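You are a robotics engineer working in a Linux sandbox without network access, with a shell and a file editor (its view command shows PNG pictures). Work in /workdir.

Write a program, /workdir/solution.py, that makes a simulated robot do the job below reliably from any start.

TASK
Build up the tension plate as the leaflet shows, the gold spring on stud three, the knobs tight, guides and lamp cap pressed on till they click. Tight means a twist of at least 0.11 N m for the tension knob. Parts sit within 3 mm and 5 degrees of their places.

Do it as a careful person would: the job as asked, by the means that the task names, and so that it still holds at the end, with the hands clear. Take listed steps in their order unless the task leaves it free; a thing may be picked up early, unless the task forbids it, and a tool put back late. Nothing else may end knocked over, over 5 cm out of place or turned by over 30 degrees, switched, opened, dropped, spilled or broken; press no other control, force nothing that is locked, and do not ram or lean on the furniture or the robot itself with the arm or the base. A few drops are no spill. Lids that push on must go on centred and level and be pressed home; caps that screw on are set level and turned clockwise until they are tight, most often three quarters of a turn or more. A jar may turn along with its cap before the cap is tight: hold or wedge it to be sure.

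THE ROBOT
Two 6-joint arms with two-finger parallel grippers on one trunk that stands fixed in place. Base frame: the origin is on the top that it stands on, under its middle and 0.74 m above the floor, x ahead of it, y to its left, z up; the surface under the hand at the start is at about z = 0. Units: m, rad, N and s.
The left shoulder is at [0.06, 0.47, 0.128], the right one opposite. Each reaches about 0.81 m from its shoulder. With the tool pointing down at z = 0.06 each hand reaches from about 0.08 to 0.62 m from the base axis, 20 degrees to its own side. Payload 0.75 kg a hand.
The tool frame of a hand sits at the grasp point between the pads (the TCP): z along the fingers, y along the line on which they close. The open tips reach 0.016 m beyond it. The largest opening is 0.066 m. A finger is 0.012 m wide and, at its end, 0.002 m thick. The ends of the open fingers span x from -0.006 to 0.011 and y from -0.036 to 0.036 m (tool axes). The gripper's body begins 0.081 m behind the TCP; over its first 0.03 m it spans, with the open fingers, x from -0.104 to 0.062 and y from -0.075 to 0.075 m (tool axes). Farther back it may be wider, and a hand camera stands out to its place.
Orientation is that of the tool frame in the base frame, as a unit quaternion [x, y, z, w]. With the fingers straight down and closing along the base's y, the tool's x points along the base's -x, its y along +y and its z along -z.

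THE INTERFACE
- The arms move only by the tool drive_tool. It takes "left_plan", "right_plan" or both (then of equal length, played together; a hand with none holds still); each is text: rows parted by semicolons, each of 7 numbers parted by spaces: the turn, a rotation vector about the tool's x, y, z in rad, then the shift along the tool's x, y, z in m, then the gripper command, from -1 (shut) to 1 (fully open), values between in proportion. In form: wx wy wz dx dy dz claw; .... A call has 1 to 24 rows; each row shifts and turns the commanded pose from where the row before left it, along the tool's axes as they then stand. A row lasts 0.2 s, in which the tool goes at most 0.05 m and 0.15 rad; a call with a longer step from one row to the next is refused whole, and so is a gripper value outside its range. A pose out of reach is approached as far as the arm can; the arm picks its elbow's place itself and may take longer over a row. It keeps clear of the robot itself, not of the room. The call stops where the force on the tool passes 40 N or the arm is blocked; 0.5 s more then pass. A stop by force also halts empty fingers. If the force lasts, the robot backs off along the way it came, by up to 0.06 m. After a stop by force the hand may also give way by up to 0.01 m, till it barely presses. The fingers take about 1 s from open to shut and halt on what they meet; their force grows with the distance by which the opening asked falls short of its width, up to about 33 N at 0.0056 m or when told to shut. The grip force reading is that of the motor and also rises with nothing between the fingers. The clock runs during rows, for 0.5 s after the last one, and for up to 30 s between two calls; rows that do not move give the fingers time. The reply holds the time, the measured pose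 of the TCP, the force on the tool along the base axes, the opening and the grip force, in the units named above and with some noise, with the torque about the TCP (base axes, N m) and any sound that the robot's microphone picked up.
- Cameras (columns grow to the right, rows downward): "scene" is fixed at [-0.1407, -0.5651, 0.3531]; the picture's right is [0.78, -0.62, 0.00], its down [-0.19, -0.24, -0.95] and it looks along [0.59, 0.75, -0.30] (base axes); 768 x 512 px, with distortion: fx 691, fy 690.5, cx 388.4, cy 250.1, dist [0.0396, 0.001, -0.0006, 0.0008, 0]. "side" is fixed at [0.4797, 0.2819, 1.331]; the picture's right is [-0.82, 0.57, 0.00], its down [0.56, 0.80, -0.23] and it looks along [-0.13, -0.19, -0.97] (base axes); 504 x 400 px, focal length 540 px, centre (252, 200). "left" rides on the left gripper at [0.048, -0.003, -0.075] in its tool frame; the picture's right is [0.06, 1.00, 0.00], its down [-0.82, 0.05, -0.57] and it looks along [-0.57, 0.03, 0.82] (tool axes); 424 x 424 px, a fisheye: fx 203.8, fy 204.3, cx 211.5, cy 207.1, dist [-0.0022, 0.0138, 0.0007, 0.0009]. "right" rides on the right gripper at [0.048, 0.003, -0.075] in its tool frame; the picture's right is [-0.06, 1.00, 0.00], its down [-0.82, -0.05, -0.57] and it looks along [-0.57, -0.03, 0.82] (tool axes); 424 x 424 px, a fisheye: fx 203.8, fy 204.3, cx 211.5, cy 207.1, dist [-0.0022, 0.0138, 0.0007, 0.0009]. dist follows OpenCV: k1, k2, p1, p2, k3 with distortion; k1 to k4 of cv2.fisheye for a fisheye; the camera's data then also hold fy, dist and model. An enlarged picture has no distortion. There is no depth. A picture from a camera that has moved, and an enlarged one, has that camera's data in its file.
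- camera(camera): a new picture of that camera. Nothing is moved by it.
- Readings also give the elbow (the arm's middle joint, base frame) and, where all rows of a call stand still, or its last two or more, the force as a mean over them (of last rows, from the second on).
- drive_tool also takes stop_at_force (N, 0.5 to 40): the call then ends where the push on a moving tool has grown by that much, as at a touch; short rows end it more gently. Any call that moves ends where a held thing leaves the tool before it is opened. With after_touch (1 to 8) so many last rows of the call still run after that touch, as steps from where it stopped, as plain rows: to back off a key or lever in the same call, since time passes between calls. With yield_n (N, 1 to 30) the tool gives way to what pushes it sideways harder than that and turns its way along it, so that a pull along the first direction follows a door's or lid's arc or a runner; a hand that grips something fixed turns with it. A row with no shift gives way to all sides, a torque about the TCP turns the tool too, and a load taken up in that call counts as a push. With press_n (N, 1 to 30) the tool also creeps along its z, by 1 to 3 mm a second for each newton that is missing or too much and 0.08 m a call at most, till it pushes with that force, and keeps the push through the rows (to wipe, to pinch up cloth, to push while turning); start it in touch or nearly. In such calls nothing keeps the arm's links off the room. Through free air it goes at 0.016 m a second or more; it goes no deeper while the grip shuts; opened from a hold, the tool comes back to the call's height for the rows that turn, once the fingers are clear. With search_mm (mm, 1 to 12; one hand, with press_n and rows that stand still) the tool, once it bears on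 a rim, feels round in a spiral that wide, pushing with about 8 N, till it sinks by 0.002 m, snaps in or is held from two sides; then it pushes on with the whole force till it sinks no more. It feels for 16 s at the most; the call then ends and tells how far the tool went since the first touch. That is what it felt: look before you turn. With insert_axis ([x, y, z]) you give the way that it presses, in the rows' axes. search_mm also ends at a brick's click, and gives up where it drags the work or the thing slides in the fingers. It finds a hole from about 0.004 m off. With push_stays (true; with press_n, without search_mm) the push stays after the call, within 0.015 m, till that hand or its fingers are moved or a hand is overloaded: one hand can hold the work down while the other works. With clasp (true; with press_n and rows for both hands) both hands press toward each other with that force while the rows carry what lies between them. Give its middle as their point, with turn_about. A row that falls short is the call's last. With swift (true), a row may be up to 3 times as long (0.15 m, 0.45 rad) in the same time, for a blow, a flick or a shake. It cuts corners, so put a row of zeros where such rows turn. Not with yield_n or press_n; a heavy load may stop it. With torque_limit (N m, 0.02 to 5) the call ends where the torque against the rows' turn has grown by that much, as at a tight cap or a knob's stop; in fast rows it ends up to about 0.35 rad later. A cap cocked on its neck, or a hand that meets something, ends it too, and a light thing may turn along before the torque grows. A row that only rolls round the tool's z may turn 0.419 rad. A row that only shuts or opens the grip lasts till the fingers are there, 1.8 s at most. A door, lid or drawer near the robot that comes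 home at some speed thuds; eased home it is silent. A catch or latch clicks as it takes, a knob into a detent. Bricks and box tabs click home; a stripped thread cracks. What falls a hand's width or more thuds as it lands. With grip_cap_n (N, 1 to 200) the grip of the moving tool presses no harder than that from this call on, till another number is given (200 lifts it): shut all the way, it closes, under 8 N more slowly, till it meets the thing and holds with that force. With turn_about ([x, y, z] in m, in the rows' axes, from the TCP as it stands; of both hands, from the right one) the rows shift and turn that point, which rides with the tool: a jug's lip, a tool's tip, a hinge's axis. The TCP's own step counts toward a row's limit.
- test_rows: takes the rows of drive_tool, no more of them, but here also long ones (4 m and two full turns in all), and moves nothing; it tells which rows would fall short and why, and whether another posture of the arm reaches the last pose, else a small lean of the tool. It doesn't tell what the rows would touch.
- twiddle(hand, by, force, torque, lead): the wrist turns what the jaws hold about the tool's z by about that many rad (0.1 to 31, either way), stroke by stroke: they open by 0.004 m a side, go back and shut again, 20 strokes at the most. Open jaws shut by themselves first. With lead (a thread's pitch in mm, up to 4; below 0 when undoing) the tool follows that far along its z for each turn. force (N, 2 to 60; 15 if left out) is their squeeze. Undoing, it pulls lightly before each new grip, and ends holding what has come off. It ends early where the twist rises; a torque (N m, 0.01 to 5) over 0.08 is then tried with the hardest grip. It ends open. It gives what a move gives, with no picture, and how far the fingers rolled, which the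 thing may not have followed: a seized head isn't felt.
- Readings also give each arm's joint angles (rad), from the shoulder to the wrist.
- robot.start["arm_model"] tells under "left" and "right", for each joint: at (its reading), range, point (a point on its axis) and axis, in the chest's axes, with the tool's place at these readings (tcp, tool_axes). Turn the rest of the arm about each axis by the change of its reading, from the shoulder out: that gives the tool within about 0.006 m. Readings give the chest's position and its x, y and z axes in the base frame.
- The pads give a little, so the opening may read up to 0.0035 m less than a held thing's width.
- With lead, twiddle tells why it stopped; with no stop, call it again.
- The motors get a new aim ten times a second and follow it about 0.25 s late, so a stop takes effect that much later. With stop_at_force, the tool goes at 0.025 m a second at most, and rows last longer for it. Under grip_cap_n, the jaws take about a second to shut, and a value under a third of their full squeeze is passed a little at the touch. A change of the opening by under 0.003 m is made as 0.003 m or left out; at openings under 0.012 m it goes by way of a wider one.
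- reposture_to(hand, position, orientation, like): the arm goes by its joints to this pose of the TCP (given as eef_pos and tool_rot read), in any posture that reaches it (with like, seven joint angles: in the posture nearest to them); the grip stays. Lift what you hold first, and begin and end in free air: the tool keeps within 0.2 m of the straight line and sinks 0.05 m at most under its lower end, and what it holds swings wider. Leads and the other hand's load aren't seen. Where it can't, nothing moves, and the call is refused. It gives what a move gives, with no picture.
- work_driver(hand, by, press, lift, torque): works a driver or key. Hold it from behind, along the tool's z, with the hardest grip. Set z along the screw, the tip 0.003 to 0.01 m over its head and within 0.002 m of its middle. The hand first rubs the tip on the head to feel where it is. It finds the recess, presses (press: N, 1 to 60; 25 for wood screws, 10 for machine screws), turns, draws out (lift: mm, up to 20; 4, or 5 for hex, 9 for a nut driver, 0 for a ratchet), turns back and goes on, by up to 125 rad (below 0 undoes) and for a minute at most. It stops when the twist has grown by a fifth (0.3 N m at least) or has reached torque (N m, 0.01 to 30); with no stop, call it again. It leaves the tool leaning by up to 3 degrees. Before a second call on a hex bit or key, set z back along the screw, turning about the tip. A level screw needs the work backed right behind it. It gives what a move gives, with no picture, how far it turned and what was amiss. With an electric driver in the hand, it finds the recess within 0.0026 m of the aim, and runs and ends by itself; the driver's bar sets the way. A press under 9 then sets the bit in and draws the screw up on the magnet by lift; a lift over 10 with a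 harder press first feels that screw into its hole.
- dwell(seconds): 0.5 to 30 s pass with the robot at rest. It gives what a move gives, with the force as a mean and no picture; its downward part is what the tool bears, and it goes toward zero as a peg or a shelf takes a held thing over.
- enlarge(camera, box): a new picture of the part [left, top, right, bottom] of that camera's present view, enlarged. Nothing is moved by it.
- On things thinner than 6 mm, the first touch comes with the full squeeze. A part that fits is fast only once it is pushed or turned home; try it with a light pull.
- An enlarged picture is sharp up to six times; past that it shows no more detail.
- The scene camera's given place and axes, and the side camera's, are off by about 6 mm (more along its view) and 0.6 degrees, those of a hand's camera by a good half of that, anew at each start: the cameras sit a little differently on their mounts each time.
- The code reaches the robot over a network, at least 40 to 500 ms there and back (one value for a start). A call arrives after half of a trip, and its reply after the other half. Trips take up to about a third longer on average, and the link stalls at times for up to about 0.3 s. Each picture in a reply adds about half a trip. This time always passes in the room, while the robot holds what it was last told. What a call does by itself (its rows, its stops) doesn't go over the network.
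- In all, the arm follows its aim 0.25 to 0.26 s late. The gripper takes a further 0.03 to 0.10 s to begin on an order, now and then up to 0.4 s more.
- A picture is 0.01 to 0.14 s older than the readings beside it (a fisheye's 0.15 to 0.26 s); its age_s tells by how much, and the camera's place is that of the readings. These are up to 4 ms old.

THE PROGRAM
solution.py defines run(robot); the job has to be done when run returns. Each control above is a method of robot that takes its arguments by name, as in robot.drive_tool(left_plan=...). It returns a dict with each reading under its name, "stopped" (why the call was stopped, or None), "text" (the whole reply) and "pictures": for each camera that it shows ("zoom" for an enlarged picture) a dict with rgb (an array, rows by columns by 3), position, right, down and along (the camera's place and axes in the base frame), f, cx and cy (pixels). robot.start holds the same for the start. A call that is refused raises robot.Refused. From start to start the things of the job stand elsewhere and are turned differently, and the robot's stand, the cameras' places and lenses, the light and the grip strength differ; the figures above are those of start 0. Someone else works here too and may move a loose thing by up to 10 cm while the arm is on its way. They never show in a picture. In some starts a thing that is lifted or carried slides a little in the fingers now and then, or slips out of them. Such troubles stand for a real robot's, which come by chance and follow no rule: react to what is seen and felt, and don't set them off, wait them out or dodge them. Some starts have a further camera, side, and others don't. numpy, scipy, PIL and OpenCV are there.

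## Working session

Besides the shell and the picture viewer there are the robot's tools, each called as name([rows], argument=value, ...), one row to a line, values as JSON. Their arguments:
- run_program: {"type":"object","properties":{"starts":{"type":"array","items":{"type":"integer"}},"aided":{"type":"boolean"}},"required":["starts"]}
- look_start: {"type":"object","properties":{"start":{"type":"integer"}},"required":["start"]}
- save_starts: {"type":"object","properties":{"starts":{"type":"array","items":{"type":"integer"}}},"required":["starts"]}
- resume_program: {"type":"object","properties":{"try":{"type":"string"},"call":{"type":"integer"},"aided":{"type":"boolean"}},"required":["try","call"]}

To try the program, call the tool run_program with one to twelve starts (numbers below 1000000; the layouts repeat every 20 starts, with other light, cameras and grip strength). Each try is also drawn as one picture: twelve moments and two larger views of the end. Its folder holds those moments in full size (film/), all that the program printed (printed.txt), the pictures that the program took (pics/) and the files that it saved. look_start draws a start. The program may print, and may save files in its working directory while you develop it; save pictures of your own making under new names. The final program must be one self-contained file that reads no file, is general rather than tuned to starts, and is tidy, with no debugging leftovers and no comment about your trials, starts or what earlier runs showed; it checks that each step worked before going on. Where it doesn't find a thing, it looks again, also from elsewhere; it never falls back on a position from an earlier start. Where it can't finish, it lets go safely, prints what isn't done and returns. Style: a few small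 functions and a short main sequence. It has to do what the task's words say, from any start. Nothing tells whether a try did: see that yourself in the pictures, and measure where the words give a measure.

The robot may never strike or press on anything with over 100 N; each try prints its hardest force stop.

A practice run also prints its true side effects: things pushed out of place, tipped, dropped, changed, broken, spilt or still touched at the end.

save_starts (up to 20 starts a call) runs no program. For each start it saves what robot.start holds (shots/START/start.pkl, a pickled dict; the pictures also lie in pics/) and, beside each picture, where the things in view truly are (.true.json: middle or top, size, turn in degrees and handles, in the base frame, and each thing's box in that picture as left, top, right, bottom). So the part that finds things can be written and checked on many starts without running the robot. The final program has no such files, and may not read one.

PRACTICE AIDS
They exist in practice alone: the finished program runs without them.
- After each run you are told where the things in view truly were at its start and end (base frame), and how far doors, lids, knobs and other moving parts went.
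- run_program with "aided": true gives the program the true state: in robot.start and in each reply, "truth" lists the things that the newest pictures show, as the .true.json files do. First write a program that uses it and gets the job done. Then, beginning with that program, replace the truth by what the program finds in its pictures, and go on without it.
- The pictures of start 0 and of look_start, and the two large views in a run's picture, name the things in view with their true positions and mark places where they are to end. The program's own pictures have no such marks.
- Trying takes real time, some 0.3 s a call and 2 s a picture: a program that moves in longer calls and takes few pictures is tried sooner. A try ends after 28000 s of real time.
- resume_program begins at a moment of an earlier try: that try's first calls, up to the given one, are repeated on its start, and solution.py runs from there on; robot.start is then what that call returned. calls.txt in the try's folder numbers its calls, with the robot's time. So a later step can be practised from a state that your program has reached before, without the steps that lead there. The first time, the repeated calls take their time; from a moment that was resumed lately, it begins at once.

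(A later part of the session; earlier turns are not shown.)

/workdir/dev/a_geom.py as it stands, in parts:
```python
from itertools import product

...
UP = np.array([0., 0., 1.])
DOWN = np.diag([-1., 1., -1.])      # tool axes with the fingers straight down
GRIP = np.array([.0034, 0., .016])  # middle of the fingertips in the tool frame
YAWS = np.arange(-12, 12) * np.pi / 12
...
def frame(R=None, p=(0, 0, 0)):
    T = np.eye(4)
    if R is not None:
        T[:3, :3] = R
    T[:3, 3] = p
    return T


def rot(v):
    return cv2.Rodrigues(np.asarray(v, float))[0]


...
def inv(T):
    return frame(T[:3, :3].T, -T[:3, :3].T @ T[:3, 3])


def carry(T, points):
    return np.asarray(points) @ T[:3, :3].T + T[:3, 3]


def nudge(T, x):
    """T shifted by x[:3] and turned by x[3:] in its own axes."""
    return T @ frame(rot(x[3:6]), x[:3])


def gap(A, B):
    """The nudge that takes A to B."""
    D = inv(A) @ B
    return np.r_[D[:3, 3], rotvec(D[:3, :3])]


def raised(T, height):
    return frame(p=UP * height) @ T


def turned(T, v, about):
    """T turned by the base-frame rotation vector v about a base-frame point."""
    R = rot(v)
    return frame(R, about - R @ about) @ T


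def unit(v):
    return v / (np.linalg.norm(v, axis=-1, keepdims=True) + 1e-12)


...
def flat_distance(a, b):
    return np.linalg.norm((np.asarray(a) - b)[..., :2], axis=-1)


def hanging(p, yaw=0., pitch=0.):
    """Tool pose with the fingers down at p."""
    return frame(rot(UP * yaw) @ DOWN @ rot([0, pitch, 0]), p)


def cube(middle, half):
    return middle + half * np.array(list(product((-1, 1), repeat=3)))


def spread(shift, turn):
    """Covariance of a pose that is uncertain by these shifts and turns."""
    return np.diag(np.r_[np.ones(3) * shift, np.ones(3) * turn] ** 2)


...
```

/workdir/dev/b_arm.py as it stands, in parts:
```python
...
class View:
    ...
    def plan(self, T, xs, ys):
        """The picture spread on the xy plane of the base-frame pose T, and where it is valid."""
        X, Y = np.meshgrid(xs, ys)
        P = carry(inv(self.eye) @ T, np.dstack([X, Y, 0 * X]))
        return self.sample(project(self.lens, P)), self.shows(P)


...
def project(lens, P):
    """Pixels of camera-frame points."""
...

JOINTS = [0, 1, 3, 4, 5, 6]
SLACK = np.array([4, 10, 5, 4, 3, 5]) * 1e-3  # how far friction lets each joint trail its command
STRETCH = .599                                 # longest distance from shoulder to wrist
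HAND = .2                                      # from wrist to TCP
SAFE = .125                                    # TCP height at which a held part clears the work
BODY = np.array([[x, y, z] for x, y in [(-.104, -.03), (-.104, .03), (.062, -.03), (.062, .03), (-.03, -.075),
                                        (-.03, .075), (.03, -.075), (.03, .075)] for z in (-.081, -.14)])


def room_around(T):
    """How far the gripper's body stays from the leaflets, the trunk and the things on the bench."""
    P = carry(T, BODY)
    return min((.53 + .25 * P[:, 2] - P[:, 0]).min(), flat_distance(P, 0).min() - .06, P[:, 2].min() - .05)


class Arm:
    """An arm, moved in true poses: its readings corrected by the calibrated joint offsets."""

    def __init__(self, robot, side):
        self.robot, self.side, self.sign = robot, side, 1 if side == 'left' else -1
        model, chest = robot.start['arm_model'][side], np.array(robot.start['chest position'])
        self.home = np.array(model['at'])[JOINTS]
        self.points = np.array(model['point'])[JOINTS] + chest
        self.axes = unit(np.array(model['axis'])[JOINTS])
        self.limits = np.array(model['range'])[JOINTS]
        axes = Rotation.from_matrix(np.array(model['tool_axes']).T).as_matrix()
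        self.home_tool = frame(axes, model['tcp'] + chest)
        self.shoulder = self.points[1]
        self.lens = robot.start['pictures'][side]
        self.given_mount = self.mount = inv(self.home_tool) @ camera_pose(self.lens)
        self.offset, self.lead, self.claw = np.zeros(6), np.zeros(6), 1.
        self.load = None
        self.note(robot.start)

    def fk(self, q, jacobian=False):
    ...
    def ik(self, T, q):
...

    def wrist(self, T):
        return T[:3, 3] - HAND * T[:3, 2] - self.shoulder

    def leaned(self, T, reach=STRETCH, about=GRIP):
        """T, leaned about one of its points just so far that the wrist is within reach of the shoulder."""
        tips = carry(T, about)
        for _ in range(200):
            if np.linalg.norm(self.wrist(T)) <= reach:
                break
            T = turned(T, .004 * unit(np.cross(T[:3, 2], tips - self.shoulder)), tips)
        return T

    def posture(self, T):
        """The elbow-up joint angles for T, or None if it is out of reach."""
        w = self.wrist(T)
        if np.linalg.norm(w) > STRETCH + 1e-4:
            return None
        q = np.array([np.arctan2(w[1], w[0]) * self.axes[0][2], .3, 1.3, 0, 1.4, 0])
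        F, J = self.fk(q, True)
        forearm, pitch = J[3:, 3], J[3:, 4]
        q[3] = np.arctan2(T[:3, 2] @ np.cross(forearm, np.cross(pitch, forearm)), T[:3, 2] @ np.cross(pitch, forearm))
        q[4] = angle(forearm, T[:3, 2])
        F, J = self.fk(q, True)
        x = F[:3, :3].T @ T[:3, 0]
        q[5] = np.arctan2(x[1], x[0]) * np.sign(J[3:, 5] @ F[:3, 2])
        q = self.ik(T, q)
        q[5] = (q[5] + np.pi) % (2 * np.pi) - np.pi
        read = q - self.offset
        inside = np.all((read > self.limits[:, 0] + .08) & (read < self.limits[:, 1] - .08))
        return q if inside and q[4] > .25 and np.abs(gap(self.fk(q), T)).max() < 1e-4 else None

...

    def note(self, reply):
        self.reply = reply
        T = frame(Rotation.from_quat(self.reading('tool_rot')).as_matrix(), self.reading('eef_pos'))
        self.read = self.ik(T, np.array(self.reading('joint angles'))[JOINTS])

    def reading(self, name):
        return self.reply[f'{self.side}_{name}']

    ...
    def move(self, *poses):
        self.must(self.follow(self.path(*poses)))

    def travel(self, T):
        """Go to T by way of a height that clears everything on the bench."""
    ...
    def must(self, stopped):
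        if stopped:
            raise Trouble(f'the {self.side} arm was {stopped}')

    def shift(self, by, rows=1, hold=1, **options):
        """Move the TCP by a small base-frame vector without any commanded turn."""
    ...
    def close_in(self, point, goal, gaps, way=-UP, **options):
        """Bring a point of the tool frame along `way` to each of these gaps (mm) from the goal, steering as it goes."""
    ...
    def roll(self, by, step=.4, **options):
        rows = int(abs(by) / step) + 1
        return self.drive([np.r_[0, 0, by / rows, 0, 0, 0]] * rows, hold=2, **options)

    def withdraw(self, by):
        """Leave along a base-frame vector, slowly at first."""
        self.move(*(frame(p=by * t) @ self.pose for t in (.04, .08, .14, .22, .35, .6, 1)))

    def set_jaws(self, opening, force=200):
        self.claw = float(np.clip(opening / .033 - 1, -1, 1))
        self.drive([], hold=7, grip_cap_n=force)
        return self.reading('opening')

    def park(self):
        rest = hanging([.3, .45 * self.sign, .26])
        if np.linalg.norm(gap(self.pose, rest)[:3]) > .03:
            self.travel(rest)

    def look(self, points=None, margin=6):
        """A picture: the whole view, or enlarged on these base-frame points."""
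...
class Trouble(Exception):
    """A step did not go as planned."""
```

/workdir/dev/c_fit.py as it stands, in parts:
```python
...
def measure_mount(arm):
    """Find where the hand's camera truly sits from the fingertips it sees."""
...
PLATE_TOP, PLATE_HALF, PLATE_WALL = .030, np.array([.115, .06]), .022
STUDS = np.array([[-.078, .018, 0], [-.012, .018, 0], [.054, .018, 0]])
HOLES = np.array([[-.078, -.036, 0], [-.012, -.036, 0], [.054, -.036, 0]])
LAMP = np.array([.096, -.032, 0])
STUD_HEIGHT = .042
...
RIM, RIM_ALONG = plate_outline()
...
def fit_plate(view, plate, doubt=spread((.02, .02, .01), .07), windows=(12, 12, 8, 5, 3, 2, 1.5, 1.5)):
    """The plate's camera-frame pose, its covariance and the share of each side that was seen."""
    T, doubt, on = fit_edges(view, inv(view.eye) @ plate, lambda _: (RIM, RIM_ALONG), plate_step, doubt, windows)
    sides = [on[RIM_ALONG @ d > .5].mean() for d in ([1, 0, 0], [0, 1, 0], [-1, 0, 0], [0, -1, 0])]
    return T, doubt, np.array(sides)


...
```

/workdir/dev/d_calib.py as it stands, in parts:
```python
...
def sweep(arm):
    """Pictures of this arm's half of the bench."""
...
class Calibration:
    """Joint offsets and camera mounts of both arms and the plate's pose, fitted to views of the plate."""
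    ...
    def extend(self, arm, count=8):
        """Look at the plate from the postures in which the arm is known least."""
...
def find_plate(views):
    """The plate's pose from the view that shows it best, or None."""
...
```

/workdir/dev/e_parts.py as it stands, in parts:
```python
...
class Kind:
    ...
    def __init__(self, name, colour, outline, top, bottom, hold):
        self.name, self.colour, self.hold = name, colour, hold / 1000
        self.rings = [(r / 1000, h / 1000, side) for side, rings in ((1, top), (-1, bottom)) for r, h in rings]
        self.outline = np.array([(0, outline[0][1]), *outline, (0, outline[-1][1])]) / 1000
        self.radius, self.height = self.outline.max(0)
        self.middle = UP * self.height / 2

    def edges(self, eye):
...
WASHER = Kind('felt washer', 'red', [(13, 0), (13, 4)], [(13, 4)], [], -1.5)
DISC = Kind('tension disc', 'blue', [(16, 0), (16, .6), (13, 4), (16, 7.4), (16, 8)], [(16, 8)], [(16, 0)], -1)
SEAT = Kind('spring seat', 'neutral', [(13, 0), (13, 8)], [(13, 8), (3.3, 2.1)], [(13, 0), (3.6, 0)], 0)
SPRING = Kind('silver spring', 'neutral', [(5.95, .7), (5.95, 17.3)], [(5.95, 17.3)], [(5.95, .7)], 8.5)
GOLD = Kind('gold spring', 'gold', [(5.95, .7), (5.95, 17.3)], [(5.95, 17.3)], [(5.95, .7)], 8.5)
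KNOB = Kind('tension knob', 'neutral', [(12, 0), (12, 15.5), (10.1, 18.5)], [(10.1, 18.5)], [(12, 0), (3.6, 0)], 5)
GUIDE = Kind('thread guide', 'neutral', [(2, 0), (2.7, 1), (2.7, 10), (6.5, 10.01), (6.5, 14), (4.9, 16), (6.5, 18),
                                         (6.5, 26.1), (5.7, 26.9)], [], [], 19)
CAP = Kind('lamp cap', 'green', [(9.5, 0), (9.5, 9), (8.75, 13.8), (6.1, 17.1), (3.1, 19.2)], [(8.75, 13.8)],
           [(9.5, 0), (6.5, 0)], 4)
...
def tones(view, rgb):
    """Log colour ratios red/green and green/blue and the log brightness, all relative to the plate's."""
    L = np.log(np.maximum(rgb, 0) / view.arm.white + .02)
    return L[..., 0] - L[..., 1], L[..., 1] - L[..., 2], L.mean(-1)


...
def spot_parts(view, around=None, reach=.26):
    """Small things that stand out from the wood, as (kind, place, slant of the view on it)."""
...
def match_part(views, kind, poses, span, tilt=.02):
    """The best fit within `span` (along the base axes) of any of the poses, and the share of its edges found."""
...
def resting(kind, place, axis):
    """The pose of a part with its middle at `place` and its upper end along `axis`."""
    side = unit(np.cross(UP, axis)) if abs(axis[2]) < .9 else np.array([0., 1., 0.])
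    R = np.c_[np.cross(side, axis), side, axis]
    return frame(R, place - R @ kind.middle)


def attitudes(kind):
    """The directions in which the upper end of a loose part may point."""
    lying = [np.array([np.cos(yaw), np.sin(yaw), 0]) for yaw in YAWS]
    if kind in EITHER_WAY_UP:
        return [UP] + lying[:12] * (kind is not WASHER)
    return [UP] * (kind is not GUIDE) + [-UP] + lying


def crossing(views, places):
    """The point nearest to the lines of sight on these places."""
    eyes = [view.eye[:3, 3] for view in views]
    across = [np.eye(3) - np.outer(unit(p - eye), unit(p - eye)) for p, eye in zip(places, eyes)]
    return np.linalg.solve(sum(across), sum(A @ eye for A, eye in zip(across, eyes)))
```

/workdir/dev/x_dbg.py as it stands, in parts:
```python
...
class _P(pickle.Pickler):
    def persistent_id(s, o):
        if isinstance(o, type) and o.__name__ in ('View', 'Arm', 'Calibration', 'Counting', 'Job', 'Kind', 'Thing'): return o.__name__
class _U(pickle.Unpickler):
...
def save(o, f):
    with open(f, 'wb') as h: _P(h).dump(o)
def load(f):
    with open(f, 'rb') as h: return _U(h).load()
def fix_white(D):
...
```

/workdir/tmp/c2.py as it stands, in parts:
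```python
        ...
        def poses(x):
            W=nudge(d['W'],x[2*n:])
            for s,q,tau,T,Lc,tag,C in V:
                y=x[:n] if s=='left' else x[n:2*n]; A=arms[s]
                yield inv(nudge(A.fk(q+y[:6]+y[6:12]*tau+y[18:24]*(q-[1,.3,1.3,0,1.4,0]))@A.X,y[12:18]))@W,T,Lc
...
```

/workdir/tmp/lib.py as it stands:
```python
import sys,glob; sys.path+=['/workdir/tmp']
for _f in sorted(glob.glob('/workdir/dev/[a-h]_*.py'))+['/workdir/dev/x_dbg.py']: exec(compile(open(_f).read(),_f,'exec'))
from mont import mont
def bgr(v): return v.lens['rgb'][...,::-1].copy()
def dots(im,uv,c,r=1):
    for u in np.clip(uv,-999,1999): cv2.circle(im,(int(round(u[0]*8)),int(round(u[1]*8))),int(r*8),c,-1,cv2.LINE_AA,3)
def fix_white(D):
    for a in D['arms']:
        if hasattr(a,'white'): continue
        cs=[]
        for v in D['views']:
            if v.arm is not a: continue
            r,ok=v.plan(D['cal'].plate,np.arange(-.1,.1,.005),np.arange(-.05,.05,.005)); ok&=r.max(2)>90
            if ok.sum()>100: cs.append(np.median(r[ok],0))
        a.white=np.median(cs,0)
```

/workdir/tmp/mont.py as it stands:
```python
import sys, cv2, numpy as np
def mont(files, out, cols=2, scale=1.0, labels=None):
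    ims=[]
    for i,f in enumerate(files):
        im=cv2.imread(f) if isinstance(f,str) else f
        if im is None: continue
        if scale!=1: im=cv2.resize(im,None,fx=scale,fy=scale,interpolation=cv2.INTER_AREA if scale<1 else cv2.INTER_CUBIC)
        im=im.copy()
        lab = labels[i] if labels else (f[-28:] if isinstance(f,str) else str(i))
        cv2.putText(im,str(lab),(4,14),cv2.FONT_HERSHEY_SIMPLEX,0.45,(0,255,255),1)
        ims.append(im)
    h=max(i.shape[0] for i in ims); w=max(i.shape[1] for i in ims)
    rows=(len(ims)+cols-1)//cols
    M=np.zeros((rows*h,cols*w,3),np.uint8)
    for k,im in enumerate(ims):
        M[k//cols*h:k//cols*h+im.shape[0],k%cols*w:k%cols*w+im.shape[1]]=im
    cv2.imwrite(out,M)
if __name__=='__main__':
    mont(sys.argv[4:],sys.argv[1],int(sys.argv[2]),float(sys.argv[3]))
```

```bash
cd /workdir; cp -r dev tmp/dev_bak1; python3 - <<'E'
import re
s=open('dev/a_geom.py').read()
s=s.replace('''def carry(T, points):
    return np.asarray(points) @ T[:3, :3].T + T[:3, 3]
''','''def carry(T, points):
    """Points given in the frame T, in its parent's frame; T may be a stack of poses."""
    if T.ndim > 2:
        return points @ T[..., :3, :3].swapaxes(-1, -2) + T[..., None, :3, 3]
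    return np.asarray(points) @ T[:3, :3].T + T[:3, 3]
''')
open('dev/a_geom.py','w').write(s)
s=open('dev/b_arm.py').read()
a=s.index('JOINTS = ['); b=s.index('class Arm:')
s=s[:a]+'''JOINTS = [0, 1, 3, 4, 5, 6]
SLACK = np.array([4, 10, 5, 4, 3, 5]) * 1e-3  # how far friction lets each joint trail its command
UPPER_ARM, FOREARM, HAND = .3058, .3, .2
STRETCH = .599                                 # longest distance from shoulder to wrist
SAFE = .125                                    # TCP height at which a held part clears the work
BODY = np.array([[x, y, z] for z in (-.081, -.14) for side in (-1, 1) for x, y in
                 [(-.104, .03 * side), (-.07, .03 * side), (-.03, .075 * side), (.03, .075 * side), (.062, .03 * side),
                  (.083 * side - .021, 0)]])
FINGERS = np.array([GRIP + [(.005 + .25 * back) * i, (.016 + .4 * back) * j, -back]
                    for back in (.012, .026, .04, .055, .07) for i in (-1, 1) for j in (-1, 0, 1)])


def room_around(T):
    """How far the gripper's body stays from the leaflets, the trunk, the bench and the clutter at its ends."""
    x, y, z = np.moveaxis(carry(T, BODY), -1, 0)
    return np.min([.53 + .25 * z - x, np.hypot(x, y) - .06, z - .012, np.maximum(.33 - np.abs(y), z - .07)], (0, -1))


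'''+s[b:]
a=s.index('    def wrist(self, T):'); b=s.index('    def leaned(')
s=s[:a]+'''    def wrist(self, T):
        return T[..., :3, 3] - HAND * T[..., :3, 2] - self.shoulder

'''+s[b:]
a=s.index('    def posture(self, T):'); b=s.index('    def note(self')
s=s[:a]+'''    def rough_postures(self, poses):
        """The elbow-up joint angles of an ideal arm for a stack of poses."""
        x, y, z = self.wrist(poses).T
        bend = np.arccos(np.clip((x * x + y * y + z * z - UPPER_ARM ** 2 - FOREARM ** 2) / (2 * UPPER_ARM * FOREARM), -1, 1))
        heading = np.arctan2(y, x)
        pitch = np.arctan2(np.hypot(x, y), z) + np.arctan2(UPPER_ARM * np.sin(bend), FOREARM + UPPER_ARM * np.cos(bend))
        M = Rotation.from_euler('ZY', np.c_[heading, pitch]).inv().as_matrix() @ poses[:, :3, :3]
        return np.c_[heading, pitch - bend - .196, bend + .196, np.arctan2(M[:, 1, 2], M[:, 0, 2]),
                     np.arccos(np.clip(M[:, 2, 2], -1, 1)), np.arctan2(M[:, 2, 1], -M[:, 2, 0])] * self.mirror

    def allows(self, q, margin):
        read = q - self.offset
        inside = np.all((read > self.limits[:, 0] + margin) & (read < self.limits[:, 1] - margin), axis=-1)
        return inside & (q[..., 4] > .15 + margin) & (np.abs(q[..., 3]) < 2.1 - margin)

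    def posture(self, T):
        """The joint angles for T, or None if it is out of reach."""
        q = self.ik(T, self.rough_postures(T[None])[0])
        return q if self.allows(q, .03) and np.abs(gap(self.fk(q), T)).max() < 1e-4 else None

    def strain(self, poses):
        """How hard each pose is for this arm: 0 is easy, and it is infinite out of reach."""
        stretch = np.linalg.norm(self.wrist(poses), axis=-1)
        within = (stretch < .588) & self.allows(self.rough_postures(poses), .25)
        return np.where(within, np.maximum(stretch - .54, 0) / .01, np.inf)

'''+s[b:]
s=s.replace("        self.shoulder = self.points[1]\n","        self.shoulder = self.points[1]\n        self.mirror = np.array([-self.sign, 1, 1, -self.sign, 1, -self.sign])\n")
s=s.replace('''        q = self.ik(T, self.rough_postures(T[None])[0])
''','''        if np.linalg.norm(self.wrist(T)) > STRETCH + 1e-4:
            return None
        q = self.ik(T, self.rough_postures(T[None])[0])
''')
open('dev/b_arm.py','w').write(s)
E
python3 - <<'E'
import os; os.chdir('/workdir')
exec(open('tmp/lib.py').read())
np.set_printoptions(precision=4)
D=load('runs/013_start19/state82.pkl')
rng=np.random.default_rng(0)
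for a in D['arms']:
    a.mirror=np.array([-a.sign,1,1,-a.sign,1,-a.sign])
    Q=rng.uniform([0,-.3,.6,-1.5,.4,-2.7],[1.2,.8,2,1.5,2,2.7],(200,6))
    T=np.array([a.fk(q) for q in Q]); print(np.abs(a.rough_postures(T)-Q).max(0), room_around(T).shape, room_around(T[0]))
E
grep -n "2.1991\|range" -r dev/*.py | head -3; sed -n 70,90p runs/014_start19/printed.txt | cut -c1-400
```

```text
[0.0026 0.0016 0.0032 0.0033 0.002  0.0032] (200,) 0.32750315430785815
[0.002  0.0016 0.003  0.0032 0.0022 0.0041] (200,) 0.043140207647773265
dev/a_geom.py:10:YAWS = np.arange(-12, 12) * np.pi / 12
dev/a_geom.py:91:    for _ in range(steps):
dev/b_arm.py:82:        self.limits = np.array(model['range'])[JOINTS]
up 990.1 tips [209.6  234.14  32.64] F [-0.5, 0.4, -1.6] open 0.0182 grip 18.2 None []
plate [  1.33  -2.92   0.31   0.31  -0.47 -28.36] [0.82 0.41 0.23 0.14] [0.1  0.09 0.22 2.81 1.65 0.84]
   lower (0.8 -3.3 10.5) (-0.4 -1.3 7.2) (-0.7 -0.8 6.2) (-0.7 -0.3 4.7) (0.8 0.5 2.7) (0.9 0.4 -0.2)
gate 1007.3 tips [275.66 188.16  44.65] F [0.4, -1.0, 0.5] open 0.0182 grip 18.1 None []
   lower (0.8 0.6 7.7) (0.9 0.5 6.4) (1.0 0.6 4.3) (1.1 0.4 2.5) (1.6 -0.0 1.5) (1.8 -0.0 1.4) (1.9 -0.1 1.3)
cap on 1017.8 tips [276.71 187.73  36.19] F [0.2, 2.2, 14.6] open 0.0182 grip 18.4 None []
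press 1021.1 tips [276.44 186.59  30.53] F [-2.2, 6.1, 29.9] open 0.0182 grip 18.6 None []
open 1023.5 tips [281.51 187.48  30.98] F [1.0, 4.8, 24.6] open 0.0287 grip 0.0 None []
```

```bash
cd /workdir; cat > dev/f_plan.py <<'E'
# ---------------------------------------------------------------- planning

PITCHES = np.array([frame(DOWN @ rot([0, pitch, 0])) for pitch in np.radians(np.arange(-180, 180, 5))])
SPINS = np.array([frame(rot(UP * yaw)) for yaw in YAWS])
RELAY_COST = 7


class Bench:
    """The arms and what is known of the things around them."""

    def __init__(self, robot):
        self.arms = [Arm(robot, 'left'), Arm(robot, 'right')]
        self.plate = None
        self.loose = []   # (kind, place) of the parts still to be fitted
        self.boards = []  # places near which the ground is raised

    def use(self, arm):
        """Take the other arm out of this one's way."""
        self.arms[self.arms[0] is arm].park()
        return arm

    def clearance(self, poses):
        """How far the hand stays from everything but the thing between its fingers."""
        tall = [(*p[:2], .018, .086) for p in carry(self.plate, STUDS)]
        tall += [(*p[:2], .012, .05) for p in carry(self.plate, [*HOLES, LAMP])]
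        tall += [(*p[:2], kind.radius + .004, p[2] + .014) for kind, p in self.loose]
        low = [(*p[:2], .08, PLATE_TOP) for p in carry(self.plate, np.outer(np.linspace(-.07, .07, 4), [1, 0, 0]))]
        low += [(*p[:2], .115, .025) for p in self.boards]
        room, tips = room_around(poses), carry(poses, GRIP[None])[:, 0]
        for cylinders, points in ((tall, np.vstack([BODY, FINGERS])), (low, BODY)):
            P = carry(poses, points)
            for x, y, radius, top in cylinders:
                gaps = np.maximum(np.hypot(P[..., 0] - x, P[..., 1] - y) - radius, P[..., 2] - top).min(1)
                own = (flat_distance(tips, [x, y, 0]) < .02) & (cylinders is tall)
                room = np.minimum(room, np.where(own, 1, gaps))
        return room

    def cost(self, arm, poses):
        """How awkward each of these tool poses is: 0 is easy, and it is infinite if it can't be taken."""
        flat = poses.reshape(-1, 4, 4)
        lean, slope = np.arccos(np.clip(-flat[:, 2, 2], -1, 1)), np.abs(flat[:, 2, 1])
        cost = np.where((lean < 1.05) & (slope < .3), lean / .1 + slope / .1, np.inf)
        open_ = cost < np.inf
        if open_.any():
            cost[open_] += arm.strain(flat[open_])
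        open_ = cost < np.inf
        if open_.any():
            room = self.clearance(flat[open_])
            cost[open_] += np.where(room < 0, np.inf, np.maximum(.015 - room, 0) / .003)
        return cost.reshape(poses.shape[:-2])

    def easiest(self, arm, poses, extra=0):
        cost = self.cost(arm, poses) + extra
        if not cost.min() < np.inf:
            raise Trouble(f'the {arm.side} arm finds no way to reach there')
        return poses.reshape(-1, 4, 4)[cost.argmin()]


def lowest_tip(poses, opening):
    """The height of the lowest corner of the fingertips."""
    return carry(poses, cube(GRIP, np.array([.005, opening / 2, 0])))[..., 2].min(-1)


def grips(kind, pose):
    """Tool poses that take a part at `pose`, by the pitch of the tool to its axis and the turn about it."""
    upright = pose[2, 2] > .9
    hold = kind.hold if upright else max(kind.hold, .004)
    poses = pose @ frame(p=UP * hold) @ SPINS @ PITCHES[:, None] @ frame(p=-GRIP)
    depth = carry(pose, UP * hold)[2] if upright else carry(pose, kind.middle)[2] - .0037
    poses[..., 2, 3] += depth - lowest_tip(poses, kind.opening)
    return poses


def grip_costs(bench, arm, kind, pose):
    """The cost of the easiest grip at each pitch."""
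    return bench.cost(arm, grips(kind, pose)).min(1)


def direct_plan(bench, kind, pose, goal):
    """The cheapest way to bring a part from one pose to another in one grip: (cost, arm, pitch)."""
    totals = np.array([grip_costs(bench, arm, kind, pose) + grip_costs(bench, arm, kind, goal) for arm in bench.arms])
    k, pitch = np.unravel_index(totals.argmin(), totals.shape)
    return totals.min(), bench.arms[k], pitch


def relay_plan(bench, kind, pose, goal, spots):
    """The cheapest way by a set-down on one of the spots: (cost, arm, pitch, pose in which it is set down)."""
    axes = [UP] * (kind is not GUIDE) + list(attitudes(GUIDE)[1::2]) * (kind is GUIDE or pose[2, 2] < .9)
    first, last = (np.array([grip_costs(bench, arm, kind, P) for arm in bench.arms]) for P in (pose, goal))
    best = (np.inf, None, None, None)
    for spot, axis in product(spots, axes):
        stage = resting(kind, spot + UP * (kind.height / 2 if axis[2] else kind.radius), axis)
        between = np.array([grip_costs(bench, arm, kind, stage) for arm in bench.arms])
        cost = RELAY_COST + (first + between).min() + min((between + last).min(), 60)
        if cost < best[0]:
            k, pitch = np.unravel_index((first + between).argmin(), first.shape)
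            best = (cost, bench.arms[k], pitch, stage)
    return best


def free_spots(bench, arm):
    """Some places in the middle of the bench where the wood is bare and flat."""
    grid, spots = np.arange(-.2, .2, .002), []
    plane = frame(p=[.28, 0, .01])
    arm.travel(hanging([.28, .048 * arm.sign, .255], arm.sign * np.pi / 2))
    view = arm.look()
    rgb, valid = view.plan(plane, grid, grid)
    a, b, light = tones(view, cv2.GaussianBlur(rgb, (0, 0), .8))
    step = sum(cv2.morphologyEx(t, cv2.MORPH_GRADIENT, np.ones((4, 4))) for t in (a, b, .4 * light))
    bare = valid & (step < .12) & (a + b > .12)
    room = cv2.distanceTransform(bare.astype(np.uint8), cv2.DIST_L2, 5) * .002
    X, Y = np.meshgrid(grid, grid)
    places = carry(plane, np.dstack([X, Y, 0 * X - .004]))
    room *= (places[..., 0] > .14) & (places[..., 0] < .44)
    bench.debug = (view, rgb, step, room)
    while room.max() > .026 and len(spots) < 12:
        spots.append(places.reshape(-1, 3)[room.argmax()])
        room *= flat_distance(places, spots[-1]) > .04
    return spots


E
cat > dev/g_hand.py <<'E'
# ---------------------------------------------------------------- finding parts

def note_parts(bench, views):
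    """Add the parts that these views show to the bench's list, each as it is seen from most nearly above."""
    for kind, place, slant in sorted((part for view in views for part in spot_parts(view)), key=lambda part: part[2]):
        known = any(flat_distance(place, p) < .025 for _, p in bench.loose)
        if not known and slant < .62 and .1 < place[0] < .56 and abs(place[1]) < .58:
            bench.loose.append((kind, place))


def survey(bench):
    bench.loose = []
    note_parts(bench, [view for arm in bench.arms for view in sweep(bench.use(arm))])


def look_twice(bench, place):
    """Two close pictures of a place from either side, by a roll of the wrist."""
    leans = [np.zeros(3)] + [lean * np.array([np.cos(a), np.sin(a), 0]) for lean in (.15, .3, .45, .6) for a in YAWS[::2]]
    poses = np.array([nudge(turned(hanging(place, yaw), lean, place), [0, 0, -.095, 0, 0, 0])
                      for lean in leans for yaw in YAWS[::2]])
    rolls = np.array([frame(rot(UP * roll)) for roll in np.linspace(-1.3, 1.3, 5)])
    room = bench.clearance((poses[:, None] @ rolls).reshape(-1, 4, 4)).reshape(-1, 5).min(1)
    cost = np.array([arm.strain(poses) + np.where((room > .005) & (np.abs(arm.rough_postures(poses)[:, 5]) < 1.4),
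                                                  np.arccos(np.clip(-poses[:, 2, 2], -1, 1)) / .1, np.inf)
                     + flat_distance(place, arm.shoulder) for arm in bench.arms])
    if not cost.min() < np.inf:
        return []
    k, best = np.unravel_index(cost.argmin(), cost.shape)
    arm = bench.use(bench.arms[k])
    arm.claw = 1.
    arm.travel(poses[best] @ rolls[0])
    views = [arm.look(cube(place, .02))]
    arm.must(arm.roll(2.6))
    return views + [arm.look(cube(place, .02))]


def measure(bench, kind, place):
    """The pose of the part of this kind at about this place, or None if it isn't there."""
    views = look_twice(bench, place)
    seen = [min(spot_parts(view, place, .06), key=lambda part: flat_distance(part[1], place), default=None) for view in views]
    if not views or None in seen or kind not in [part[0] for part in seen]:
        dbg('not seen', kind.name, place * 1e3, [s and s[0].name for s in seen])
        return None
    middle, span = crossing(views, [part[1] for part in seen]), np.array([.004, .004, .008])
    fits = [match_part(views, kind, [resting(kind, middle, axis) for axis in axes], span)
            for axes in (attitudes(kind)[:1], attitudes(kind)[1:]) if axes]
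    pose, share = max(fits, key=lambda fit: fit[1] + .08 * (fit[0][2, 2] > .9))
    dbg('measured', kind.name, 'spot', place * 1e3, 'foot', pose[:3, 3] * 1e3, 'axis', pose[:3, 2], np.array([f[1] for f in fits]))
    axis = UP * np.sign(pose[2, 2]) if abs(pose[2, 2]) > .7 else unit(pose[:3, 2] * [1, 1, 0])
    return resting(kind, carry(pose, kind.middle), axis) if share > .3 else None


def find(bench, kind, near):
    """The pose of a loose part of this kind. If none is where it was seen, the bench is searched again."""
    for search in range(3):
        if search:
            survey(bench)
        for part in sorted((part for part in bench.loose if part[0] is kind), key=lambda part: flat_distance(part[1], near)):
            bench.loose = [other for other in bench.loose if other is not part]
            pose = measure(bench, *part)
            if pose is not None:
                return pose
    raise Trouble(f'no {kind.name} was found')


# ---------------------------------------------------------------- handling parts

def check_load(arm, kind):
    """Measure how the part lies in the fingers; it is trouble if they don't hold it."""
    expected = arm.pose @ arm.load
    view = arm.look(cube(carry(expected, kind.middle), .016))
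    pose, share = match_part([view], kind, [expected], np.array([.004, .004, .003]), .06)
    dbg('   load', kind.name, (inv(view.tool) @ pose)[:3, 3] * 1e3, 'change', gap(expected, pose) * [1e3, 1e3, 1e3, 57, 57, 57], round(share, 2), arm.reading('opening'))
    if share < .25 or abs(arm.reading('opening') - 2 * kind.radius) > .0045:
        raise Trouble(f'the {kind.name} is not held properly')
    arm.load = inv(view.tool) @ pose


def pick(bench, arm, kind, pose, pitch):
    T = bench.easiest(bench.use(arm), grips(kind, pose)[pitch])
    arm.claw = kind.opening / .033 - 1
    arm.travel(raised(T, .03))
    view = arm.look(cube(carry(pose, kind.middle), .02))
    seen, share = match_part([view], kind, [pose], np.array([.006, .006, .003]))
    dbg('  pick', arm.side, 'pitch', pitch * 5 - 180, 'lean', round(np.degrees(np.arccos(-T[2, 2]))), 'stretch', round(np.linalg.norm(arm.wrist(T)), 3), 'moved', (seen[:3, 3] - pose[:3, 3]) * 1e3, round(share, 2))
    if share < .25:
        raise Trouble(f'the {kind.name} is no longer where it was')
    by = carry(seen, kind.middle) - carry(pose, kind.middle)
    stopped = arm.close_in(GRIP, carry(T, GRIP) + by, (20, 14, 9, 5, 2, 0, 0), stop_at_force=12)
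    dbg('   at', (carry(arm.pose, GRIP) - carry(T, GRIP) - by) * 1e3, stopped and stopped[:40])
    arm.set_jaws(0, 20)
    arm.load = inv(arm.pose) @ frame(p=by) @ pose @ SPINS[np.argmax((pose @ SPINS)[:, :3, 1] @ T[:3, 1])]
    arm.load[1, 3] = 0
    arm.withdraw(UP * .05)
    check_load(arm, kind)


def release(arm, kind):
    arm.set_jaws(kind.opening)
    arm.load = None
    arm.withdraw(UP * .05)


def set_down(bench, arm, kind, stage):
    """Lower the held part to about this pose until it rests on the wood, and let go."""
    T = bench.easiest(arm, stage @ SPINS @ inv(arm.load))
    arm.travel(raised(T, .04))
    check_load(arm, kind)
    for _ in range(5):
        height = arm.pose[2, 3]
        left = height - T[2, 3] + .012
        stopped = arm.shift(-UP * left, rows=int(left / .002) + 1, stop_at_force=5)
        dbg('   touch', (arm.pose @ arm.load)[:3, 3] * 1e3, arm.reading('ft_force'), stopped and stopped[:40])
        if not stopped or height - arm.pose[2, 3] < .002:
            break
    bench.loose.append((kind, carry(arm.pose @ arm.load, kind.middle)))
    release(arm, kind)


def refit_plate(bench, arm):
    """Measure the plate anew from where the hand is, so that both are known in the same terms."""
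    view = arm.look()
    T, _, sides = fit_plate(view, bench.plate, spread((.005, .005, .001), (.003, .003, .03)), (6, 4, 3, 2, 1.5, 1.5))
    dbg('   plate', gap(bench.plate, view.eye @ T) * 1e3, sides)
    if min(sides[::2].max(), sides[1::2].max()) > .3:
        P = view.eye @ T
        bench.plate = frame(rot(UP * np.arctan2(P[1, 0], P[0, 0])), P[:3, 3])
        return True
    return False


def rim_in_view(bench, arm, poses):
    """For each tool pose, the share of the plate's long and short sides that its camera sees past the fingers."""
    P = np.array([carry(inv(T @ arm.mount) @ bench.plate, RIM) for T in poses])
    u, v = np.moveaxis(project(arm.lens, P) - [arm.lens['cx'], arm.lens['cy']], -1, 0)
    seen = (np.hypot(u, v) < 195) & (v < -10 - 0 * np.abs(u))
    sides = np.array([seen[:, RIM_ALONG @ d > .5].mean(1) for d in ([1, 0, 0], [-1, 0, 0], [0, 1, 0], [0, -1, 0])])
    return np.minimum(sides[:2].max(0), sides[2:].max(0))


def insert(bench, arm, step):
    """Bring the held part over its stud or hole and down into place."""
    def options(height):
        return bench.plate @ frame(p=step.site + UP * height) @ SPINS @ inv(arm.load)

    over = options(step.gate + .016)
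    cost = bench.cost(arm, options(step.foot)) + bench.cost(arm, over) + 8 * np.maximum(.8 - rim_in_view(bench, arm, over), 0)
    spin = cost.argmin()
    if cost[spin] == np.inf:
        raise Trouble(f'the {step.kind.name} can not be brought to its place')
    arm.travel(options(.06)[spin])
    refit_plate(bench, arm)
    dbg('  insert', arm.side, 'cost', round(cost[spin], 1), 'stretch', round(np.linalg.norm(arm.wrist(over[spin])), 3), 'rim', rim_in_view(bench, arm, over)[spin])
    for attempt in range(4):
        arm.move(options(step.gate + .018)[spin])
        if step.gate < .03 or attempt:
            refit_plate(bench, arm)
        check_load(arm, step.kind)
        foot = arm.load[:3, 3]
        gate = carry(bench.plate, step.site + UP * step.gate)
        arm.close_in(foot, gate, (11, 8, 6, 4, 2, 1))
        dbg('   gate', (carry(arm.pose, foot) - gate) * 1e3, 'tilt', (arm.pose @ arm.load)[:2, 2] * 57)
        fingers = lowest_tip(arm.pose, step.kind.opening) - carry(arm.pose, foot)[2]
        depth = step.gate - max(step.foot + .0008, step.floor - fingers)
        gaps = [-mm for mm in (2, 5, 9, 14, 20, 26, 32, 36) if mm < depth * 1000 - 2] + [-depth * 1000] * 2
        stopped = arm.close_in(foot, gate, gaps, stop_at_force=8)
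        reached = gate[2] - carry(arm.pose, foot)[2]
        dbg('   down', (carry(arm.pose, foot) - gate) * 1e3, 'of', round(depth * 1e3, 1), arm.reading('ft_force'), stopped and stopped[:40])
        if reached > min(depth - .001, .005):
            return release(arm, step.kind)
        arm.withdraw(UP * .03)
    raise Trouble(f'the {step.kind.name} would not go on')


E
cat > dev/h_job.py <<'E'
# ---------------------------------------------------------------- the job

Step = namedtuple('Step', 'kind site foot gate floor')
STEPS = ([Step(WASHER, site, 0, STUD_HEIGHT, .0008) for site in STUDS]
         + [Step(DISC, site, .004, STUD_HEIGHT, .0008) for site in STUDS]
         + [Step(SEAT, site, .012, STUD_HEIGHT, .0128) for site in STUDS]
         + [Step(kind, site, .014, STUD_HEIGHT, .0215) for kind, site in zip((SPRING, SPRING, GOLD), STUDS)]
         + [Step(KNOB, site, .038, STUD_HEIGHT, 0) for site in STUDS]
         + [Step(GUIDE, site, -.01, 0, .001) for site in HOLES]
         + [Step(CAP, LAMP, 0, .01, .001)])


def fetch(bench, step):
    """Get a part for this step into the hand that will fit it, by way of the bench if one grip can't do it."""
    goal = bench.plate @ frame(p=step.site + UP * step.foot)
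    near = goal[:3, 3]
    for relays in range(4):
        pose = find(bench, step.kind, near)
        cost, arm, pitch = direct_plan(bench, step.kind, pose, goal)
        dbg(' direct', round(cost, 1), arm.side, pitch * 5 - 180)
        if cost > RELAY_COST + 5 + 20 * (relays > 0) + 16 * (step.kind is GUIDE):
            nearer = min(bench.arms, key=lambda arm: flat_distance(arm.shoulder, pose[:3, 3]))
            relay = relay_plan(bench, step.kind, pose, goal, free_spots(bench, bench.use(nearer)))
            dbg(' relay', round(relay[0], 1), relay[1] and relay[1].side, relay[2] and relay[2] * 5 - 180, relay[3] is not None and relay[3][:3, 2:].T)
            if relay[0] < cost:
                _, arm, pitch, stage = relay
                pick(bench, arm, step.kind, pose, pitch)
                set_down(bench, arm, step.kind, stage)
                near = stage[:3, 3]
                continue
        if cost < np.inf:
            pick(bench, arm, step.kind, pose, pitch)
            return arm
    raise Trouble(f'the {step.kind.name} is out of reach')


def inspect(bench, arm, step, rise=.006):
    """How far above its final height the step's part sits on the plate, or None if it isn't there."""
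    refit_plate(bench, arm)
    pose = bench.plate @ frame(p=step.site + UP * step.foot)
    view = arm.look(cube(carry(pose, step.kind.middle), .02))
    seen, share = match_part([view], step.kind, [pose], np.array([.001, .001, rise]))
    dbg('  inspect', step.kind.name, gap(pose, seen) * [1e3, 1e3, 1e3, 57, 57, 57], round(share, 2))
    return (seen[2, 3] - pose[2, 3]) if share > .25 else None


def prepare(bench):
    """Find the plate and the parts, and calibrate both arms on the plate."""
    views = []
    for arm in bench.arms:
        arm.park()
    for arm in bench.arms[::-1]:
        views += sweep(bench.use(arm))
        if not measure_mount(arm):
            raise Trouble('the fingertips could not be seen')
    plate = find_plate(views)
    if plate is None:
        raise Trouble('the plate was not found')
    calibration = Calibration(bench.arms, plate)
    for arm in bench.arms:
        calibration.extend(bench.use(arm))
    bench.plate = calibration.plate
    note_parts(bench, views)
    bench.boards = [place for kind, place in bench.loose if kind in (DISC, SPRING, GOLD)]
    bench.views, bench.calibration = views, calibration
E
python3 - <<'E'
import os; os.chdir('/workdir')
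s=open('dev/a_geom.py').read()
s=s.replace('from itertools import product','from collections import namedtuple\nfrom itertools import product')
open('dev/a_geom.py','w').write(s)
s=open('dev/e_parts.py').read()
s=s.replace("        self.middle = UP * self.height / 2\n","        self.middle, self.opening = UP * self.height / 2, 2 * self.radius + .014\n")
open('dev/e_parts.py','w').write(s)
s=open('dev/x_dbg.py').read()
s=s.replace("""        if isinstance(o, type) and o.__name__ in ('View', 'Arm', 'Calibration', 'Counting', 'Job', 'Kind', 'Thing'): return o.__name__""","""        if isinstance(o, type) and o.__name__ in ('View', 'Arm', 'Calibration', 'Counting', 'Bench', 'Step'): return o.__name__
        if type(o).__name__ == 'Kind': return [k for k, v in globals().items() if v is o and k.isupper()][0]""")
s+='''
_R = [None]
def dbg(*a):
    r = _R[0]
    print(f'[{r.n} {r.log[-1][3]["t"]:.0f}]' if r is not None and r.log else '', *a, flush=True)
def old_bench(robot, f):
    D = load(f); fix_white(D); b = Bench.__new__(Bench); b.arms = D['arms']; b.plate = D['cal'].plate; b.loose = []
    for a in b.arms: a.robot = robot; a.load = None; a.mirror = np.array([-a.sign, 1, 1, -a.sign, 1, -a.sign])
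    note_parts(b, D['views']); b.boards = [place for kind, place in b.loose if kind in (DISC, SPRING, GOLD)]
    return b
def wake(robot, f):
    b = load(f)
    for a in b.arms: a.robot = robot
    return b
def keep(bench):
    import copy
    b = copy.copy(bench); b.__dict__.pop('debug', None); b.__dict__.pop('views', None); b.__dict__.pop('calibration', None)
    save(b, f'state{_R[0].n}.pkl')
'''
open('dev/x_dbg.py','w').write(s)
E
cat > tmp/q1.py <<'E'
exec(open('tmp/lib.py').read())
import time
for s in (0,8,19):
    import glob
    b=old_bench(None,glob.glob(f'runs/013_start{s}/state*.pkl')[0])
    print(s,[(k.name[:7]+k.name[-5:],(p[:2]*1e3).round().astype(int).tolist()) for k,p in b.loose])
    spots=[np.array([x,y,.006]) for x in (.17,.21) for y in (-.08,-.04,0,.04,.08)]
    for st in STEPS:
        goal=b.plate@frame(p=st.site+UP*st.foot)
        part=min((p for p in b.loose if p[0] is st.kind),key=lambda p:flat_distance(p[1],goal[:3,3]),default=None)
        if part is None: print('none',st.kind.name); continue
        b.loose=[p for p in b.loose if p is not part]
        k=st.kind; z={WASHER:.025,DISC:.025,SEAT:.025,CAP:.006}.get(k,.021)
        ax=UP if k is not GUIDE else np.array([np.cos(st.site[0]*50),np.sin(st.site[0]*50),0])
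        if k is CAP and s==8: ax=-UP
        pose=resting(k,np.r_[part[1][:2],z+k.height/2 if k is not GUIDE else .0125],ax)
        t0=time.time(); c,arm,p=direct_plan(b,k,pose,goal); out=f'{k.name:14} direct {c:5.1f} {arm.side} {p*5-180} ({time.time()-t0:.2f}s)'
        if c>9:
            t0=time.time(); c,arm,p,stage=relay_plan(b,k,pose,goal,spots); c2,a2,p2=direct_plan(b,k,stage,goal)
            out+=f' relay {c:5.1f} {arm.side} {p*5-180} {stage[:3,3]} {stage[:3,2]} then {c2:.1f} {a2.side} {p2*5-180} ({time.time()-t0:.2f}s)'
        print(out)
E
python3 tmp/q1.py
```

```text
0 [('tension disc', [344, 273]), ('thread guide', [201, -56]), ('silver pring', [351, -72]), ('thread guide', [172, -99]), ('tension disc', [342, 395]), ('thread guide', [230, -19]), ('gold sppring', [351, -137]), ('silver pring', [351, -193]), ('felt waasher', [276, 273]), ('spring  seat', [417, 275]), ('tension disc', [343, 338]), ('lamp cap cap', [206, -147]), ('spring  seat', [416, 395]), ('felt waasher', [274, 394]), ('tension knob', [424, -71]), ('tension knob', [425, -192]), ('felt waasher', [275, 337]), ('spring  seat', [417, 340]), ('tension knob', [425, -137])]
felt washer    direct   0.0 left 0 (0.03s)
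felt washer    direct   0.0 left 0 (0.03s)
felt washer    direct   0.0 left 0 (0.02s)
tension disc   direct   0.0 left 0 (0.03s)
tension disc   direct   0.0 left 0 (0.03s)
tension disc   direct   0.0 left 0 (0.02s)
spring seat    direct   0.0 left 0 (0.02s)
spring seat    direct   0.0 left 0 (0.02s)
spring seat    direct   0.0 left 0 (0.02s)
silver spring  direct   8.1 left 20 (0.02s)Traceback (most recent call last):
  File "/workdir/tmp/q1.py", line 19, in <module>
    t0=time.time(); c,arm,p,stage=relay_plan(b,k,pose,goal,spots); c2,a2,p2=direct_plan(b,k,stage,goal)
                                  ~~~~~~~~~~^^^^^^^^^^^^^^^^^^^^^
  File "/workdir/dev/f_plan.py", line 88, in relay_plan
    axes = [UP] * (kind is not GUIDE) + list(attitudes(GUIDE)[1::2]) * (kind is GUIDE or pose[2, 2] < .9)
                                        ~~~~~~~~~~~~~~~~~~~~~~~~~~~~~^~~~~~~~~~~~~~~~~~~~~~~~~~~~~~~~~~~~
TypeError: can't multiply sequence by non-int of type 'numpy.bool'
```

```bash
cd /workdir; python3 - <<'E'
s=open('dev/f_plan.py').read()
s=s.replace("""    axes = [UP] * (kind is not GUIDE) + list(attitudes(GUIDE)[1::2]) * (kind is GUIDE or pose[2, 2] < .9)
""","""    axes = [] if kind is GUIDE else [UP]
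    if kind is GUIDE or pose[2, 2] < .9:
        axes += attitudes(GUIDE)[1::2]
""")
open('dev/f_plan.py','w').write(s)
E
python3 tmp/q1.py | grep -v "  0.0 left"
```

```text
0 [('tension disc', [344, 273]), ('thread guide', [201, -56]), ('silver pring', [351, -72]), ('thread guide', [172, -99]), ('tension disc', [342, 395]), ('thread guide', [230, -19]), ('gold sppring', [351, -137]), ('silver pring', [351, -193]), ('felt waasher', [276, 273]), ('spring  seat', [417, 275]), ('tension disc', [343, 338]), ('lamp cap cap', [206, -147]), ('spring  seat', [416, 395]), ('felt waasher', [274, 394]), ('tension knob', [424, -71]), ('tension knob', [425, -192]), ('felt waasher', [275, 337]), ('spring  seat', [417, 340]), ('tension knob', [425, -137])]
silver spring  direct   8.1 left 20 (0.03s)
silver spring  direct  17.6 right -40 (0.02s) relay   7.0 right 0 [0.17 0.   0.01] [0. 0. 1.] then 0.0 left 0 (0.23s)
gold spring    direct  13.7 left 35 (0.02s) relay   7.0 right 0 [0.17 0.   0.01] [0. 0. 1.] then 0.0 left 0 (0.22s)
tension knob   direct  11.9 left 25 (0.02s) relay   7.9 right 0 [0.17 0.   0.01] [0. 0. 1.] then 0.0 left 0 (0.21s)
tension knob   direct  17.6 left -40 (0.02s) relay   7.0 right 0 [0.17 0.   0.01] [0. 0. 1.] then 0.0 left 0 (0.20s)
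tension knob   direct  20.9 right -50 (0.02s) relay   7.0 right 0 [0.17 0.   0.01] [0. 0. 1.] then 0.0 left 0 (0.18s)
thread guide   direct  15.7 left -55 (0.02s) relay  24.2 left -90 [0.22 0.09 0.01] [-0.5  -0.87  0.  ] then 15.7 left -60 (0.59s)
thread guide   direct  15.7 right -60 (0.01s) relay  22.8 right -90 [ 0.18 -0.07  0.01] [-0.87 -0.5   0.  ] then 15.7 right -60 (0.59s)
thread guide   direct   inf left -180 (0.01s) relay  23.1 right -90 [ 0.16 -0.05  0.01] [0.5  0.87 0.  ] then 16.1 left 40 (0.54s)
lamp cap       direct  12.3 left 20 (0.02s) relay  10.7 right 0 [ 0.17 -0.04  0.01] [0. 0. 1.] then 3.7 left 0 (0.14s)
8 [('tension disc', [352, 253]), ('silver pring', [356, -280]), ('thread guide', [236, 94]), ('tension disc', [351, 318]), ('tension disc', [352, 189]), ('spring  seat', [425, 254]), ('felt waasher', [284, 252]), ('tension knob', [430, -279]), ('tension knob', [430, -214]), ('thread guide', [242, -339]), ('felt waasher', [283, 316]), ('spring  seat', [425, 319]), ('silver pring', [357, -159]), ('felt waasher', [284, 188]), ('lamp cap cap', [155, 151]), ('spring  seat', [426, 189]), ('tension knob', [429, -148]), ('gold sppring', [362, -215]), ('thread guide', [505, -335])]
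felt washer    direct   6.9 left 10 (0.03s)
felt washer    direct   2.3 left 0 (0.03s)
tension disc   direct   7.0 left 10 (0.03s)
tension disc   direct   2.3 left 5 (0.03s)
spring seat    direct   7.1 left 10 (0.02s)
spring seat    direct   2.5 left 0 (0.02s)
silver spring  direct   0.0 right 0 (0.03s)
silver spring  direct   3.9 right 0 (0.02s)
gold spring    direct  10.5 right -20 (0.02s) relay   7.0 right 0 [ 0.17 -0.04  0.01] [0. 0. 1.] then 0.0 left 0 (0.19s)
tension knob   direct   0.0 right 0 (0.02s)
tension knob   direct   4.4 right 0 (0.02s)
tension knob   direct  10.2 right 25 (0.02s) relay   7.0 right 0 [ 0.17 -0.04  0.01] [0. 0. 1.] then 0.0 left 0 (0.17s)
thread guide   direct  30.0 left 35 (0.02s) relay  22.7 left -90 [0.22 0.05 0.01] [-0.5  -0.87  0.  ] then 15.7 right -60 (0.58s)
thread guide   direct   inf left -180 (0.01s) relay  31.0 right 110 [ 0.18 -0.07  0.01] [-0.87 -0.5   0.  ] then 16.3 right 40 (0.56s)
thread guide   direct  21.8 right -60 (0.01s) relay  25.6 right -90 [ 0.18 -0.07  0.01] [-0.87 -0.5   0.  ] then 18.6 right 40 (0.54s)
lamp cap       direct   inf left -180 (0.02s) relay  39.5 left 125 [0.16 0.08 0.02] [ 0.87 -0.5   0.  ] then 15.7 left 40 (0.63s)
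19 [('tension disc', [367, 444]), ('lamp cap cap', [213, 228]), ('silver pring', [368, -89]), ('silver pring', [369, 35]), ('thread guide', [237, 13]), ('gold sppring', [366, -23]), ('tension disc', [367, 380]), ('tension disc', [367, 509]), ('felt waasher', [299, 444]), ('spring  seat', [441, 444]), ('felt waasher', [299, 508]), ('felt waasher', [298, 380]), ('tension knob', [440, -89]), ('spring  seat', [440, 379]), ('spring  seat', [441, 510]), ('tension knob', [441, 34]), ('tension knob', [441, -23]), ('thread guide', [468, -132]), ('thread guide', [518, 217])]
silver spring  direct   0.4 left 0 (0.02s)
silver spring  direct  10.3 left 25 (0.02s) relay   7.0 right 0 [ 0.17 -0.04  0.01] [0. 0. 1.] then 0.0 left 0 (0.21s)
gold spring    direct   4.9 left 10 (0.03s)
tension knob   direct   4.7 left 0 (0.02s)
tension knob   direct   9.1 left 15 (0.02s) relay  12.5 right 15 [ 0.17 -0.04  0.01] [0. 0. 1.] then 0.0 left 0 (0.19s)
tension knob   direct  13.5 right 25 (0.02s) relay   7.7 right 0 [ 0.17 -0.04  0.01] [0. 0. 1.] then 0.0 left 0 (0.18s)
thread guide   direct   inf left -180 (0.01s) relay  39.4 left 60 [ 0.22 -0.09  0.01] [-0.5   0.87  0.  ] then 17.0 left -55 (0.60s)
thread guide   direct  27.3 left -60 (0.01s) relay  22.7 right -90 [ 0.22 -0.09  0.01] [-0.5   0.87  0.  ] then 15.7 left -55 (0.57s)
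thread guide   direct  26.6 left 40 (0.01s) relay  22.7 right -90 [ 0.22 -0.09  0.01] [-0.5   0.87  0.  ] then 15.7 left -55 (0.57s)
```

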